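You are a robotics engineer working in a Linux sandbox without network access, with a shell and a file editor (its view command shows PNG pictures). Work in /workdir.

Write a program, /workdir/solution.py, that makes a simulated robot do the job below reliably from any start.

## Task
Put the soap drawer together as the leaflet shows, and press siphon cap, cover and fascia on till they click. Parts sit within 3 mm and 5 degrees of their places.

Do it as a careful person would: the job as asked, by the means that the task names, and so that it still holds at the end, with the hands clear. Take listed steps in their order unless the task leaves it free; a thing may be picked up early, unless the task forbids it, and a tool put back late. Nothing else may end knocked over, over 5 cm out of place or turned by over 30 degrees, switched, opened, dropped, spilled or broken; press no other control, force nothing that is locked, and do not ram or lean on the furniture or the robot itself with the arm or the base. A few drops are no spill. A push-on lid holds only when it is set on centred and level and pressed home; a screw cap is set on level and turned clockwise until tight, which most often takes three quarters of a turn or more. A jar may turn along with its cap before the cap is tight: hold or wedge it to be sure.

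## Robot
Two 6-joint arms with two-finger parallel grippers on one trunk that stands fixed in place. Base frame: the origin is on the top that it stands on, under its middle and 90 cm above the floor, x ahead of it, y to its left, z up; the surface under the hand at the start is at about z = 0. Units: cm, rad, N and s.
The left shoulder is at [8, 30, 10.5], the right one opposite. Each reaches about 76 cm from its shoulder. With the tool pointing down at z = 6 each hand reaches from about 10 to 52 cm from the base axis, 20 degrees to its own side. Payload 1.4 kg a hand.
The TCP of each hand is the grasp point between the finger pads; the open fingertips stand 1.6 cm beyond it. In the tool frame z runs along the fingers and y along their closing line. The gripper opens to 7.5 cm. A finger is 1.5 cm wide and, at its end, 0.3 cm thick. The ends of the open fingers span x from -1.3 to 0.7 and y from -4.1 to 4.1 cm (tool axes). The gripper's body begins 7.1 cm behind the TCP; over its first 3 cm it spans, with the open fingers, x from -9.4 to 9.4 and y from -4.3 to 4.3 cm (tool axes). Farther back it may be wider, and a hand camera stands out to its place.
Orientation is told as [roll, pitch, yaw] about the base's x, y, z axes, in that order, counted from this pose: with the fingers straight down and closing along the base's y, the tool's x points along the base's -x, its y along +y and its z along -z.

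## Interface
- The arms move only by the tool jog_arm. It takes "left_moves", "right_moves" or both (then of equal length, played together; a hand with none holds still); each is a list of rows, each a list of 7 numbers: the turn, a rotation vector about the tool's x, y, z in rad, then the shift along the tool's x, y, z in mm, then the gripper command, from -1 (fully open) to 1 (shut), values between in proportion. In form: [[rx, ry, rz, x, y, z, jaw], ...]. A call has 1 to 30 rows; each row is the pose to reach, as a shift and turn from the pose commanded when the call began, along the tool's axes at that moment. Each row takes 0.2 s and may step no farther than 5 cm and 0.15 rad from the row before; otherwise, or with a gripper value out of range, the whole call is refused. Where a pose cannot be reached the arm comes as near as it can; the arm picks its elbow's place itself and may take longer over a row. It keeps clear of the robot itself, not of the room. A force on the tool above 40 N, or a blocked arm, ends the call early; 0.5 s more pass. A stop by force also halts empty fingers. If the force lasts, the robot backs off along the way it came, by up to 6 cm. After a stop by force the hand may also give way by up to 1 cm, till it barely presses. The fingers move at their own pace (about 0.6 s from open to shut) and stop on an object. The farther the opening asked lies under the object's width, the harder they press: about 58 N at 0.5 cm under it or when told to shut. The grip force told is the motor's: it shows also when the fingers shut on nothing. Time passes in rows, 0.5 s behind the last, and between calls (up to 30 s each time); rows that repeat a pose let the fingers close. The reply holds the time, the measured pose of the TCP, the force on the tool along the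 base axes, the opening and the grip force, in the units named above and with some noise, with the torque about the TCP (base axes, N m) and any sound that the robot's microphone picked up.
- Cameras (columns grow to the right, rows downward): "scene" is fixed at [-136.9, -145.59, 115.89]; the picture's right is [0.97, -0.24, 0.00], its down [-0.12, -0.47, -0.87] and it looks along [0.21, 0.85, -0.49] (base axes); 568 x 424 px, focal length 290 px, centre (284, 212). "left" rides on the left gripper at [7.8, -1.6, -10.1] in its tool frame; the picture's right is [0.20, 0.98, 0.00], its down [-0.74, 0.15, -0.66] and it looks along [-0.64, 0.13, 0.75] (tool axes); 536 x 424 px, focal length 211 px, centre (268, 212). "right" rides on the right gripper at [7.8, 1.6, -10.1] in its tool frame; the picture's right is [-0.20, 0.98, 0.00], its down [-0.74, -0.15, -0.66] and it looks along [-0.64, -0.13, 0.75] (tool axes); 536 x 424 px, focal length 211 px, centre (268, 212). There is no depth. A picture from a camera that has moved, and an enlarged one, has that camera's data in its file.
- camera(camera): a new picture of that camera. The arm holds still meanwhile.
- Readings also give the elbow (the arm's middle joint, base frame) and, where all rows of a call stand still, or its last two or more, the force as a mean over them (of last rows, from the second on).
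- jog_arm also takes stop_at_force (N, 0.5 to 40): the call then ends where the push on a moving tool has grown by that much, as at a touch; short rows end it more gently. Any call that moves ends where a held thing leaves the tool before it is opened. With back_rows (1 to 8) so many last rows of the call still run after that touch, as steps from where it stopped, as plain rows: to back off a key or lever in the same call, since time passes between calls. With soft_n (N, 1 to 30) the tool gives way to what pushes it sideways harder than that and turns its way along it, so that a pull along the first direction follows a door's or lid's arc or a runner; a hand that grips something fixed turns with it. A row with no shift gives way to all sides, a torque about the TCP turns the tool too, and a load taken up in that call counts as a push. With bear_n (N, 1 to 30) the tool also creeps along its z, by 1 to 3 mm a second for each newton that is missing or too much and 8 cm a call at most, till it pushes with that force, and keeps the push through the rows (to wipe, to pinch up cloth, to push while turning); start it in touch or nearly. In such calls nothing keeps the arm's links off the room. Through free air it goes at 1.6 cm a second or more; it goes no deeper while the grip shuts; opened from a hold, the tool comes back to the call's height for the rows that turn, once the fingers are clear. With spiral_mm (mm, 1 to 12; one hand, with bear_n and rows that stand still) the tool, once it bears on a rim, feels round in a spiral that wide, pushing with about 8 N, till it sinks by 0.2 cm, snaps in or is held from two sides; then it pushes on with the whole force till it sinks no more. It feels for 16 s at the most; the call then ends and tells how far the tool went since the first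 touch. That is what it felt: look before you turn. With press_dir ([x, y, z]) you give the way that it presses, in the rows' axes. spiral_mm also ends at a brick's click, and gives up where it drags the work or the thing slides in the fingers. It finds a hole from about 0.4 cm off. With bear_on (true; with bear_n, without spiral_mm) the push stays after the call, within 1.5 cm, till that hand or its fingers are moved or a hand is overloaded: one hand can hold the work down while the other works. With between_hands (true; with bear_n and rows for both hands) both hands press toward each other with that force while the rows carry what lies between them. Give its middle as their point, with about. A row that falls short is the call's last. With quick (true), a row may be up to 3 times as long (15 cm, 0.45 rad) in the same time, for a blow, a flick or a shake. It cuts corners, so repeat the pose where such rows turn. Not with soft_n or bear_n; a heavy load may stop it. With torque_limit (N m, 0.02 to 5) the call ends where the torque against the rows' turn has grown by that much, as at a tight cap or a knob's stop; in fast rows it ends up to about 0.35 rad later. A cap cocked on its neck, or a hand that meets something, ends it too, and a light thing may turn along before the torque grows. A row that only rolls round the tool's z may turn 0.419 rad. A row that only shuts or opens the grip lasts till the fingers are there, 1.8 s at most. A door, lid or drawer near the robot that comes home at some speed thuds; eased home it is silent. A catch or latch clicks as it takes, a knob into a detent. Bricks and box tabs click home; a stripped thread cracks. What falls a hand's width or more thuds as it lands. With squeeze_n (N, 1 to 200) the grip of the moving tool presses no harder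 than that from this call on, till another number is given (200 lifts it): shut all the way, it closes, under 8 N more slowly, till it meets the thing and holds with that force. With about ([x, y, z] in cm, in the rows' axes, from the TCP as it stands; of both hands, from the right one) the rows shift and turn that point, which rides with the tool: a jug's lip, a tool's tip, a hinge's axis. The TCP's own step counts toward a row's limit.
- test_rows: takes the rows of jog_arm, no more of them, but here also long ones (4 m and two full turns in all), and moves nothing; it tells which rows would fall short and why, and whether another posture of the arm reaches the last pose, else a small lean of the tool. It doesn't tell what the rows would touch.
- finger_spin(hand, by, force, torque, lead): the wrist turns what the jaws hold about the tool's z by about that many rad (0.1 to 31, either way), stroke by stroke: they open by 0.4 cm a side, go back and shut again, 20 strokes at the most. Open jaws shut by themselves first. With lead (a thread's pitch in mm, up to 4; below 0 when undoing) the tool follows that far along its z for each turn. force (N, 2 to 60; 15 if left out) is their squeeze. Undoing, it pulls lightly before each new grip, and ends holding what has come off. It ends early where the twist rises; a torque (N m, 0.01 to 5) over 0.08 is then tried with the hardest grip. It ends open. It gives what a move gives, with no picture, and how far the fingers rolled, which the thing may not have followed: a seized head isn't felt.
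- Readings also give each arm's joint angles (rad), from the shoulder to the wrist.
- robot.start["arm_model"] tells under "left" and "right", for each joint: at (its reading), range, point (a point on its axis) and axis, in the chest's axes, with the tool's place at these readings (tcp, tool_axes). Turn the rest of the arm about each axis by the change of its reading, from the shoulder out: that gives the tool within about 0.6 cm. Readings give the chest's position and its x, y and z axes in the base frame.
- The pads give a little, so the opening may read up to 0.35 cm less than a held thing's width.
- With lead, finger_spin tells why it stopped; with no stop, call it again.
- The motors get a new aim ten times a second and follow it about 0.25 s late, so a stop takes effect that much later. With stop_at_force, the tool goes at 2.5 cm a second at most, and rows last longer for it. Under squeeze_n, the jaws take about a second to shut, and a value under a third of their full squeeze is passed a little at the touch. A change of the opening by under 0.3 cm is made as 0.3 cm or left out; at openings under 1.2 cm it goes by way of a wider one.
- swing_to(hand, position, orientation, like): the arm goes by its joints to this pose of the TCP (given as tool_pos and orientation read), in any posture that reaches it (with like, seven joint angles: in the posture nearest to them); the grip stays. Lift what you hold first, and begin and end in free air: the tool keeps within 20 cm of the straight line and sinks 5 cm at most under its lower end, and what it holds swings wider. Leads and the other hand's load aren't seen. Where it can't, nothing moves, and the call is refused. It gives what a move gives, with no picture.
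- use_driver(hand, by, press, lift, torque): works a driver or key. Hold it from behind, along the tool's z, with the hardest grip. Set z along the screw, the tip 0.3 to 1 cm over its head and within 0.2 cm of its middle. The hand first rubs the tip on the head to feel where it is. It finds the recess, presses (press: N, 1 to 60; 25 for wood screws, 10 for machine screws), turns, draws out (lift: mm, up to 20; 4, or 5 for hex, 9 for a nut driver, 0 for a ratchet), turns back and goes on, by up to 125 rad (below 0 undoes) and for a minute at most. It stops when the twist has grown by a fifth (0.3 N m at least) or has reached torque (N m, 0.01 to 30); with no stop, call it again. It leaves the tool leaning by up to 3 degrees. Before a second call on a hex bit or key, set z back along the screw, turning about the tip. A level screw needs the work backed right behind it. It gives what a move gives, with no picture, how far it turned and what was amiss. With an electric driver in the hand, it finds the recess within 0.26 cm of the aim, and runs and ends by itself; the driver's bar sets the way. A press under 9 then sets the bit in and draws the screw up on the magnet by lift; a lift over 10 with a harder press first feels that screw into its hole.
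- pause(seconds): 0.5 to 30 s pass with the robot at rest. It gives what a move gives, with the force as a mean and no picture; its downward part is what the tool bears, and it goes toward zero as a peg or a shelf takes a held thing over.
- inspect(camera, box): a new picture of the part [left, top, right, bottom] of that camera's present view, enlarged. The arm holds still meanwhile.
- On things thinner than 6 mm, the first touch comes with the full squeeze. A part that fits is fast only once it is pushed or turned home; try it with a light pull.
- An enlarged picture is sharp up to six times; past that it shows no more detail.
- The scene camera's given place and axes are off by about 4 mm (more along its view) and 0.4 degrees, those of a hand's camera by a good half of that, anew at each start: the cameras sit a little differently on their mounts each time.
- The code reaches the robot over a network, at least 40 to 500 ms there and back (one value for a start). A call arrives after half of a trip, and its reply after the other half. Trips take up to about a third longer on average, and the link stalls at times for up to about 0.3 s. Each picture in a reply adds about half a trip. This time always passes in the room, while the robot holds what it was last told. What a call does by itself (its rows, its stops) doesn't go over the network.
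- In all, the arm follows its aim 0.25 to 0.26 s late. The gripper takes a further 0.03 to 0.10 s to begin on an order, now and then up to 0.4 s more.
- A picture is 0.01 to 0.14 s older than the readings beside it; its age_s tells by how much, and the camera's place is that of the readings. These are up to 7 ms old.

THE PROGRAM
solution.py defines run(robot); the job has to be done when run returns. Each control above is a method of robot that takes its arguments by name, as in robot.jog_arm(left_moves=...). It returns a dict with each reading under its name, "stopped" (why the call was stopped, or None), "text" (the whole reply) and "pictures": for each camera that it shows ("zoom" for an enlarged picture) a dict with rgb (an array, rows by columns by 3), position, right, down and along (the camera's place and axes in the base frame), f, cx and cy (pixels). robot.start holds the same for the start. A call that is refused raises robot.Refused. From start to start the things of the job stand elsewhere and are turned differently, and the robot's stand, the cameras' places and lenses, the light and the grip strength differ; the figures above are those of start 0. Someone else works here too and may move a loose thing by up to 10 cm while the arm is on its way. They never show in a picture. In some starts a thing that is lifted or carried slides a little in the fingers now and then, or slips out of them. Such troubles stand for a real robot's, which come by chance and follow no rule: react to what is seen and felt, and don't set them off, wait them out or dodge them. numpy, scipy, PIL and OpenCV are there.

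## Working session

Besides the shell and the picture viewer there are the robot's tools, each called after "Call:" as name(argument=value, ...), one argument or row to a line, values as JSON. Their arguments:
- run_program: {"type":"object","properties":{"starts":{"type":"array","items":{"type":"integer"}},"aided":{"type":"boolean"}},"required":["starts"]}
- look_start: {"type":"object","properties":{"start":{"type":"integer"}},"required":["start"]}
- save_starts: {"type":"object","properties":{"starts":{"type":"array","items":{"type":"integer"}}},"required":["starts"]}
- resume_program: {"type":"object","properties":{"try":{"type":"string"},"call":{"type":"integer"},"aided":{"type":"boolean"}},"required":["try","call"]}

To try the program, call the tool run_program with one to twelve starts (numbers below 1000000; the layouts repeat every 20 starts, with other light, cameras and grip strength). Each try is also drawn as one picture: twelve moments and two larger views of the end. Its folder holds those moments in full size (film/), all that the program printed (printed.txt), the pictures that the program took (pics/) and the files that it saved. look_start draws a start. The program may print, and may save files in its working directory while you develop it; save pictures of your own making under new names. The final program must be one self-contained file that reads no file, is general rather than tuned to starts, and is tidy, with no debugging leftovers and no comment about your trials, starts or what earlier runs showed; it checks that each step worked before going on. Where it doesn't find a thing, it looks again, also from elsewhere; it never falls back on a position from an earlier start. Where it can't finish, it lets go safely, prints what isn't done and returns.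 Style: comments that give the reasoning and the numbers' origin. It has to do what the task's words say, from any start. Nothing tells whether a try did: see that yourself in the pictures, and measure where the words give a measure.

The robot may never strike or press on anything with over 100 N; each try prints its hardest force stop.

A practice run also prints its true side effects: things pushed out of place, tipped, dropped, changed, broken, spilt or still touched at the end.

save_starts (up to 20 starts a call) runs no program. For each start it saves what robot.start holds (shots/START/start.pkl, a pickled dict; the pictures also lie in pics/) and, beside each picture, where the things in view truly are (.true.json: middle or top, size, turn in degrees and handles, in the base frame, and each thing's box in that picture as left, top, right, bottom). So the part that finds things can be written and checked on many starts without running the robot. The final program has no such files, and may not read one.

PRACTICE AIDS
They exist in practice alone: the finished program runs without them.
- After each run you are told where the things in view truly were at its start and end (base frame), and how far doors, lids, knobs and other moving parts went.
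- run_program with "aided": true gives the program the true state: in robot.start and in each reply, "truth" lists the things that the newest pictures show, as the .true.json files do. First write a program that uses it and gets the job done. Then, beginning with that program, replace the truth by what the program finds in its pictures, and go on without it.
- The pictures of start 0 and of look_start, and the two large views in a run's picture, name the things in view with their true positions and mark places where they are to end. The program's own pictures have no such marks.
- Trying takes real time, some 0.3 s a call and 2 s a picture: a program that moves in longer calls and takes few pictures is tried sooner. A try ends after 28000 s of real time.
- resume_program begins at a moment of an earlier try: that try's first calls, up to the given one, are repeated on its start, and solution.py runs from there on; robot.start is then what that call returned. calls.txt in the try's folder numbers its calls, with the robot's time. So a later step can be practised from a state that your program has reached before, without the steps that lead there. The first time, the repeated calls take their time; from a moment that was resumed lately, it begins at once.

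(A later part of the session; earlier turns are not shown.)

```bash
cd /workdir && sed -n 441,854p solution.py
```

```text
OPEN = 7.5
JOINTS = [0, 1, 3, 4, 5, 6]  # the third of the seven readings is no joint


class Trouble(Exception):
    """A step did not work out."""


class Moved(Trouble):
    """The tub is no longer where it was seen."""


class Hand:
    """One arm. Its poses are in the board's true frame: the readings, corrected by joint offsets."""

    def __init__(self, robot, side, readings):
        self.robot, self.side, self.readings = robot, side, readings
        model = robot.start["arm_model"][side]
        chest = pose(robot.start["chest position"], np.transpose(robot.start["chest axes"]))
        self.zero = np.array(model["at"])[JOINTS]
        self.limits = np.array(model["range"])[JOINTS]
        self.points = apply(chest, np.array(model["point"])[JOINTS])
        self.axes = unit(np.array(model["axis"])[JOINTS] @ chest[:3, :3].T)
        self.home = chest @ pose(model["tcp"], Rotation.from_matrix(np.transpose(model["tool_axes"])).as_matrix())
        camera = robot.start["pictures"][side]
        axes = Rotation.from_matrix(np.transpose([camera[k] for k in ("right", "down", "along")])).as_matrix()
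        self.mount = inv(self.read_pose()) @ pose(camera["position"], axes)  # the camera in the tool's frame
        self.gains = balance(camera)
        self.offsets = np.zeros(6)
        self.jaw = -1.0
        self.part = None  # what it holds
        self.taken = self.held = None  # that part's pose in the tool's frame: as gripped, and as last seen
        self.snaps = 0  # clicks heard

    # -- kinematics

    def read(self, name):
        return self.readings[f"{self.side}_{name}"]

    def read_pose(self):
        return pose(self.read("tool_pos"), Rotation.from_euler("xyz", self.read("orientation")).as_matrix() @ DOWN)

    def joints(self):
        return np.array(self.read("joint angles"))[JOINTS]

    def forward(self, joints, slope=False):
        chain, axes, points = np.eye(4), [], []
        for axis, point, angle in zip(self.axes, self.points, joints - self.zero):
            axes.append(chain[:3, :3] @ axis)
            points.append(chain[:3, :3] @ point + chain[:3, 3])
            link = pose(turn=axis * angle)
            link[:3, 3] = point - link[:3, :3] @ point
            chain = chain @ link
        tool = chain @ self.home
        return (tool, np.c_[np.cross(axes, tool[:3, 3] - points), axes].T) if slope else tool

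    def azimuth(self, point):
        return np.arctan2(*(point[:2] - self.points[0, :2])[::-1])

    def solve(self, target, joints=None):
        """Joint readings that put the tool at target, and the least room (rad) left to a joint's end."""
        if joints is None:  # elbow up, tool down, facing the target
            joints = np.array([self.azimuth(target[:3, 3]) * self.axes[0, 2], 0.4, 1.4, 1.3, 1.57, 0.0])
        scale = np.array([1, 1, 1, 20, 20, 20])  # a turn counts as a shift at 20 cm
        for _ in range(30):
            tool, slope = self.forward(joints + self.offsets, True)
            miss = scale * np.r_[target[:3, 3] - tool[:3, 3], turn_of(target @ inv(tool))]
            if np.abs(miss).max() < 0.003:
                joints[5] = (joints[5] + np.pi) % (2 * np.pi) - np.pi
                return joints, np.minimum(joints - self.limits[:, 0], self.limits[:, 1] - joints).min()
            slope = scale[:, None] * slope
            step = np.linalg.solve(slope.T @ slope + 0.3 * np.eye(6), slope.T @ miss)
            joints = joints + step * min(1, 0.5 / np.abs(step).max())
        return joints, -1.0

    def leaned(self, target, joints=None):
        """Like solve; but where the wrist can't point down that high, the tool leans outward."""
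        azimuth = self.azimuth(target[:3, 3])
        for lean in np.arange(0, 1.0, 0.04):
            turn = pose(turn=(lean * np.sin(azimuth), -lean * np.cos(azimuth), 0))[:3, :3]
            found, room = self.solve(pose(target[:3, 3], turn @ target[:3, :3]), None if joints is None else joints.copy())
            if room > -1 and self.limits[3, 1] - found[3] > 0.04:
                return np.clip(found, self.limits[:, 0] + 0.03, self.limits[:, 1] - 0.03)
        raise Trouble(f"the {self.side} hand can't reach {target[:3, 3].round()}")

    def tool(self, joints=None, read=None):
        """The tool's true pose. The read pose is finer than the joint readings, so it is kept as the base."""
        joints, read = (self.joints(), self.read_pose()) if joints is None else (joints, read)
        return self.forward(joints + self.offsets) @ inv(self.forward(joints)) @ read

    def eye(self):
        return self.tool() @ self.mount

    def gripper(self):
        """The gripper's shape and its pose in the camera."""
        return fingers(round(self.read("opening"), 1)), inv(self.mount)

    # -- moving

    def call(self, control, **arguments):
        try:
            reply = getattr(self.robot, control)(**arguments)
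        except self.robot.Refused as refusal:
            raise Trouble(f"{control} was refused: {refusal}") from None
        self.snaps += "snap" in str(reply.get("heard"))
        return reply

    def jog(self, rows, **options):
        reply = self.call("jog_arm", **{f"{self.side}_moves": [[float(v) for v in row] for row in rows]}, **options)
        self.readings.update(reply)
        if self.part and ("left the tool" in (reply["stopped"] or "") or self.read("opening") < 0.4 * self.part.width):
            part, self.part = self.part, None
            raise Trouble(f"the {part.name} slipped out of the {self.side} hand")
        return reply

    def follow(self, steps, **options):
        """Go through a list of joint readings, and let the arm settle at the last."""
        before = self.read_pose()
        steps = [self.forward(joints) for joints in steps]
        steps.append(steps[-1])
        for first in range(0, len(steps), 30):
            rows = [inv(before) @ step for step in steps[first:first + 30]]
            reply = self.jog([[*turn_of(row), *row[:3, 3] * 10, self.jaw] for row in rows], **options)
            if reply["stopped"]:
                break
            before = before @ rows[-1]
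        return reply

    def line(self, targets, pace=2.0):
        """Joint readings along straight lines through the targets, at most pace cm apart."""
        steps = [self.joints()]
        here = self.tool()
        for target in targets:
            start, end = steps[-1], self.leaned(target)
            count = max(np.linalg.norm(target[:3, 3] - here[:3, 3]) / pace, np.abs(end - start)[[0, 4, 5]].sum() / 0.11,
                        np.linalg.norm(turn_of(inv(here) @ self.forward(end + self.offsets))) / 0.11)
            for share in np.linspace(0, 1, int(count) + 2)[1:-1]:
                # The turn follows the joints, so that the wrist goes round the way it can.
                joints = start + share * (end - start)
                point = here[:3, 3] + share * (target[:3, 3] - here[:3, 3])
                steps.append(self.leaned(pose(point, self.forward(joints + self.offsets)[:3, :3]), joints))
            steps.append(end)
            here = self.forward(end + self.offsets)
        return steps[1:]

    def move(self, *targets, pace=2.0, **options):
        return self.follow(self.line(targets, pace), **options)

    def grip(self, opening):
        self.jaw = float(np.clip(1 - 2 * opening / OPEN, -1, 1))
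        return self.jog([[0, 0, 0, 0, 0, 0, self.jaw]] * 2)

    # -- seeing

    def look(self, points=None, margin=0.0):
        """A picture; enlarged so that it just holds these points (camera frame) and margin cm more."""
        if points is not None:
            camera = self.robot.start["pictures"][self.side]
            size = np.array(camera["rgb"].shape[1::-1])
            depth = np.maximum(points[:, 2:], 2)
            at = (camera["cx"], camera["cy"]) + camera["f"] * points[:, :2] / depth
            low = np.clip((at - margin * camera["f"] / depth).min(0), 0, size)
            high = np.clip((at + margin * camera["f"] / depth).max(0), 0, size)
            span = np.ceil(size * max(((high - low) / size).max(), 1 / 5.9))  # sharp up to six times
            if span[0] < 0.9 * size[0]:
                corner = np.clip((low + high - span) // 2, 0, size - span)
                reply = self.call("inspect", camera=self.side, box=[int(v) for v in (*corner, *(corner + span))])
                return Picture(reply["pictures"]["zoom"], self.gains)
        data = self.call("camera", camera=self.side)["pictures"][self.side]
        if self.gains is None:
            self.gains = balance(data)
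        return Picture(data, self.gains)

    def find_fingertips(self):
        """The camera sits a few millimetres off on its mount; the fingertips in its picture tell by how much."""
        tips, seen = Thing("fingertips", "black", fingers(self.read("opening"), whole=False).pieces), inv(self.mount)
        picture = self.look(apply(seen, [(0.7, y, z) for y in (-4.2, 4.2) for z in (0, 1.6)]), 0.8)
        seen, share, _ = fit([picture], tips.alone, seen, [0.5] * 3 + [1e-4] * 3, 0.6)
        if share > 0.35:  # a third of this outline is where the shape is cut off, and can't be met
            self.mount = inv(seen)
        return share > 0.35

    def calibrate(self, groups):
        """Joint offsets under which the tub stands level, and still within each group of views.

        A view is (joint readings, read tool pose, the tub's pose in the camera). Returns the worst miss.
        """
        def misses(x):
            self.offsets = x[:6]
            errors = [twist(inv(pose((*at[:2], BOARD), (0, 0, at[2]))) @ self.tool(joints, read) @ self.mount @ seen)
                      for at, views in zip(x[6:].reshape(-1, 3), groups) for joints, read, seen in views]
            # Views agree to about 0.06 cm and 0.004 rad; the offsets are a few degrees.
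            return np.r_[(np.array(errors) / ([0.06] * 3 + [0.004] * 3)).ravel(), x[:6] / 0.03]

        tubs = [self.tool(*views[0][:2]) @ self.mount @ views[0][2] for views in groups]
        result = least_squares(misses, np.r_[self.offsets, np.ravel([(*t[:2, 3], yaw_of(t)) for t in tubs])], x_scale="jac")
        return np.abs(misses(result.x)[:-6]).max()


# ---------------------------------------------------------------------------------- the scene

# How well a pose is known before a picture is fitted: deviations along and about the thing's axes.
RESTING = [2.0, 2.0, 0.15, 0.015, 0.015, 0.3]  # a part on the board; calibration leaves about a degree
LEVEL = [2.0, 2.0, 0.4, 0.025, 0.025, 0.3]  # the tub's outline tells more than the calibration does
UNSURE = [3.0, 3.0, 2.0, 0.08, 0.08, 0.3]  # the same before calibration
TRAVEL = 14.0  # at this height the fingertips pass 3 cm over the finished drawer
CELL = 0.3  # of the map of bare board
GROUND = np.stack(np.mgrid[0:60:CELL, -50:70:CELL, BOARD:BOARD + 1], axis=-1)[:, :, 0]


def pointing(point, yaw=0.0, pitch=0.0):
    """Tool pose: fingers down, turned by yaw; a pitch below 0 points them away from the camera."""
    return pose(point, Rotation.from_euler("yz", (pitch, yaw)).as_matrix() @ DOWN)


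def apart(a, b):
    """The level distance between two poses."""
    return np.linalg.norm((a - b)[:2, 3])


class Scene:
    """What is known of where things are, and the looking that it takes."""

    def __init__(self, robot):
        readings = dict(robot.start)
        self.hands = [Hand(robot, side, readings) for side in ("left", "right")]
        self.where = {}  # last seen poses of the tub and the loose parts
        self.home = {}  # poses, in the tub, of the parts that are in place
        self.lost = set(PARTS)  # what has to be looked for
        self.bare = np.zeros(GROUND.shape[:2], bool)
        self.ends = (0, 0)  # the y of the bare board's two ends

    def things(self, *skip):
        inside = {part: self.where[TUB] @ at for part, at in self.home.items()} if TUB in self.where else {}
        return {thing: at for thing, at in {**self.where, **inside}.items() if thing not in skip}

    def room(self, points, *skip):
        """The least gap between these points and the known things."""
        return min((thing.shape.gap(apply(inv(at), points)) for thing, at in self.things(*skip).items()), default=np.inf)

    # -- finding a thing from where a hand stands

    def hiding(self, hand, *skip):
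        """(shape, pose in the hand's camera) of all that may hide something."""
        others = [hand.gripper()] + [(thing.shape, inv(hand.eye()) @ at) for thing, at in self.things(*skip).items()]
        if hand.part and hand.part not in skip:
            others.append((hand.part.shape, inv(hand.mount) @ hand.held))
        return others

    def shown(self, hand, thing):
        """The share of a thing that nothing hides from the hand's camera."""
        points = apply(inv(hand.eye()) @ self.where[thing], thing.shape.skin)
        free = np.min([shape.entry(at, unit(points)).min(1) for shape, at in self.hiding(hand, thing)], axis=0)
        return np.mean(free > np.linalg.norm(points, axis=1))

    def match(self, hand, thing, pictures, seen, spread, slack, **options):
        """Fit a thing to a hand's pictures; the tub counts with the parts that are in it."""
        members = thing.alone + (list(self.home.items()) if thing is TUB else [])
        return fit(pictures, members, seen, spread, slack, self.hiding(hand, *dict(members)), **options)

    def note(self, thing, at):
        self.where[thing] = upright(at)
        self.lost.discard(thing)
        return at

    def track(self, hand, thing, spread, pictures=None):
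        """The thing's pose, if it is about where it was; else None."""
        eye = hand.eye()
        guess = inv(eye) @ self.where[thing]
        pictures = pictures or [hand.look(apply(guess, thing.shape.corners), 1.2)]
        best = (guess, 0, 0)
        for slack in (0.7, 2.0):  # the two hands' frames differ by about a centimetre
            best = max(best, self.match(hand, thing, pictures, guess, spread, slack), key=merit)
            if best[1] > 0.7:
                break
        # Deep shade can hide two edges in three; a fit that is one lane of the tub off can meet nearly half.
        if best[1] < (0.25 if apart(eye @ best[0], self.where[thing]) < 0.4 else 0.55) or best[2] < 40:
            return None
        return self.note(thing, eye @ best[0])

    def search(self, hand, thing, spread, picture=None):
        """The thing's pose, if it is anywhere in view; else None."""
        picture, eye = picture or hand.look(), hand.eye()
        if thing is TUB:
            guesses = tub_guesses(picture, eye, np.radians([-6, -3, 0, 3, 6]) if spread is UNSURE else [0])
        else:
            guesses = part_guesses(picture, eye, thing, self.hiding(hand, thing))
        fits = [self.match(hand, thing, [picture], seen, spread, 1.0) for seen in guesses]
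        for seen, share, count in sorted(fits, key=merit, reverse=True)[:2]:
            least = 0.3 if thing in self.where and apart(eye @ seen, self.where[thing]) < 1.5 else 0.55
            if share > least - 0.1:
                picture = hand.look(apply(seen, thing.shape.corners), 0.8)
                seen, share, count = self.match(hand, thing, [picture], seen, spread, 0.5)
                whole = len(thing.shape.outline(seen, picture, inner=thing is TUB)[0])
                if share > least and count > max(60, 0.3 * whole):
                    return self.note(thing, eye @ seen)
        self.lost.add(thing)
        return None

    def see(self, hand, thing, spread=None, pictures=None):
        spread = spread or (LEVEL if thing is TUB else RESTING)
        at = self.track(hand, thing, spread, pictures) if thing in self.where else None
        return self.search(hand, thing, spread) if at is None else at

    # -- getting about with an empty hand

    def travel(self, hand, target):
        """Up, across and down; the other hand gets out of the way first."""
        self.make_way(hand)
        self.cross(hand, target)

    def cross(self, hand, target):
        here = hand.tool()
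        top = max(TRAVEL, min(here[2, 3], target[2, 3]))
        way = [raised(at, top - at[2, 3]) for at in (here, target) if at[2, 3] < top - 0.5 and apart(here, target) > 1]
        if hand.move(*way, target, pace=3.0)["stopped"]:
            raise Trouble(f"the {hand.side} hand met something on its way")

    def make_way(self, hand=None):
        """All hands but this one wait before their shoulders, 26 cm or more to the side of the tub."""
        for other in self.hands:
            shoulder, tub = other.points[0, 1], self.where.get(TUB, np.eye(4))[1, 3]
            rest = pointing((26, max(shoulder, tub + 26 * np.sign(shoulder), key=abs), 15.5))
            if other is not hand and np.linalg.norm((other.tool() - rest)[:3, 3]) > 3:
                self.cross(other, rest)

    # -- looking around

    def lookouts(self, hand):
        """Poses from which a hand overlooks its side of the board."""
        inward = -np.sign(hand.points[0, 1])
        for azimuth, yaw in ((0.7, 0.2), (0.0, 0.0), (0.7, 0.9), (-0.6, -0.3), (1.0, 0.5), (0.2, 1.2), (0.2, -1.0)):
            point = hand.points[0, :2] + 21 * np.array([np.cos(azimuth), inward * np.sin(azimuth)])
            yield pointing((*point, 16.5), inward * yaw)

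    def tub_views(self, hand):
        """Poses from which a hand sees the tub, in postures that differ as much as the arm allows."""
        inward = -np.sign(hand.points[0, 1])
        for near, far in (((33, 0.0, 14), (42, 1.0, 16)), ((30, 1.5, 15), (44, 0.5, 14)),
                          ((24, 1.2, 14), (39, 1.5, 14)), ((36, 0.8, 13), (31, 1.05, 16))):
            towards = self.where[TUB][:2, 3] - hand.points[0, :2]
            reach, yaw, height = far if np.linalg.norm(towards) > 40 else near
            towards = unit(towards - 5 * np.array([np.cos(yaw), inward * np.sin(yaw)]))
            # The leaflet stands right behind the tub, so the hand goes no farther than the tub's middle.
            reach = min(reach, (self.where[TUB][0, 3] + 2 - hand.points[0, 0]) / towards[0])
            yield pointing((*(hand.points[0, :2] + reach * towards), height), inward * yaw)

    def calibrate(self, hand):
        """Find the tub, and look at it from several postures."""
        tips = hand.find_fingertips()
        for lookout in itertools.chain(self.tub_views(hand) if TUB in self.where else (), self.lookouts(hand)):
            self.travel(hand, lookout)
            tips = tips or hand.find_fingertips()
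            tub = self.search(hand, TUB, UNSURE)
            if tub is not None:
                break
        else:
            raise Trouble("the tub is nowhere to be seen")
        groups = [[]]
        for turn in range(10):
            if tub is not None:
                view = (hand.joints(), hand.read_pose(), inv(hand.eye()) @ tub)
                groups[-1].append(view)
                if hand.calibrate(groups) > 8 and len(groups[-1]) > 1:  # the tub has been moved meanwhile
                    groups.append([groups[-1].pop()])
                    hand.calibrate(groups)
                self.where[TUB] = upright(hand.eye() @ view[2])
            if sum(len(views) - 1 for views in groups) >= 4:
                break
            self.travel(hand, list(self.tub_views(hand))[turn % 4])
            tub = self.see(hand, TUB, UNSURE)

    def overviews(self):
        """Go from lookout to lookout; at each, note the bare board and yield the hand and its picture."""
        for lookouts in zip(*map(self.lookouts, self.hands)):
            for hand, lookout in zip(self.hands, lookouts):
                self.travel(hand, lookout)
                picture, points = hand.look(), apply(inv(hand.eye()), GROUND)
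                green = cv2.remap(picture.cue("green"), np.float32(picture.project(points)), None, cv2.INTER_LINEAR) > 0.3
                # Views agree to about a centimetre, so 1.5 cm around anything else does not count as bare.
                self.bare |= cv2.erode(np.uint8(green & (np.linalg.norm(points, axis=2) < 45)),
                                       cv2.getStructuringElement(cv2.MORPH_ELLIPSE, (11, 11))) > 0
                # Only its front half counts: a green thing that stands behind it would lengthen it.
                front = GROUND[self.bare & (GROUND[..., 0] < self.where[TUB][0, 3]), 1]
                self.ends = (front.min(initial=0), front.max(initial=0))
                yield hand, picture

    def survey(self, things):
        """Look around until these things are found."""
        for hand, picture in self.overviews():
            for thing in things:
                if thing in self.lost:
                    self.search(hand, thing, LEVEL if thing is TUB else RESTING, picture)
            if self.lost.isdisjoint(things):
                return

    def spots(self, part):
        """Poses on bare board, well clear of the other things, where the part can be set down."""
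        bare = self.bare.copy()
        if part in self.where:  # what the part hides now will be bare then
            own = apply(inv(self.where[part]), GROUND)[..., :2]
            bare |= ((own > part.shape.low[:2] - 3) & (own < part.shape.high[:2] + 3)).all(2)
        foot = np.mgrid[part.shape.low[0]:part.shape.high[0]:CELL, part.shape.low[1]:part.shape.high[1]:CELL, 0:1].reshape(3, -1).T
        tub = self.where[TUB]
        for x, y, turn in itertools.product(np.arange(14, tub[0, 3] + 4, 2), np.arange(-24, 54, 2), (0, -0.4, 0.4, -0.8, 0.8)):
            at = pose((x, y, BOARD), (0, 0, turn))
            cells = ((apply(at, foot) - GROUND[0, 0]) / CELL).round().astype(int)
            if bare[cells[:, 0], cells[:, 1]].all():
                gap = self.room(apply(at, part.shape.skin), part)
                if gap > 2.2:
                    yield at, gap

# ---------------------------------------------------------------------------------- the job
```

```bash
cd /workdir && md5sum solution.py runs/038_start91/solution.py runs/039_start110/solution.py && cat runs/03[89]_*/printed.txt | sort | uniq -c
```

```text
650e0326f9bb80e14d08ce2b5ec703be  solution.py
650e0326f9bb80e14d08ce2b5ec703be  runs/038_start91/solution.py
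650e0326f9bb80e14d08ce2b5ec703be  runs/039_start110/solution.py
      4 Mishap: the bleach insert is not where it was.
      1 Mishap: the softener cover is not where it was.
     20 The drawer is together; cap, cover and fascia have clicked.
```

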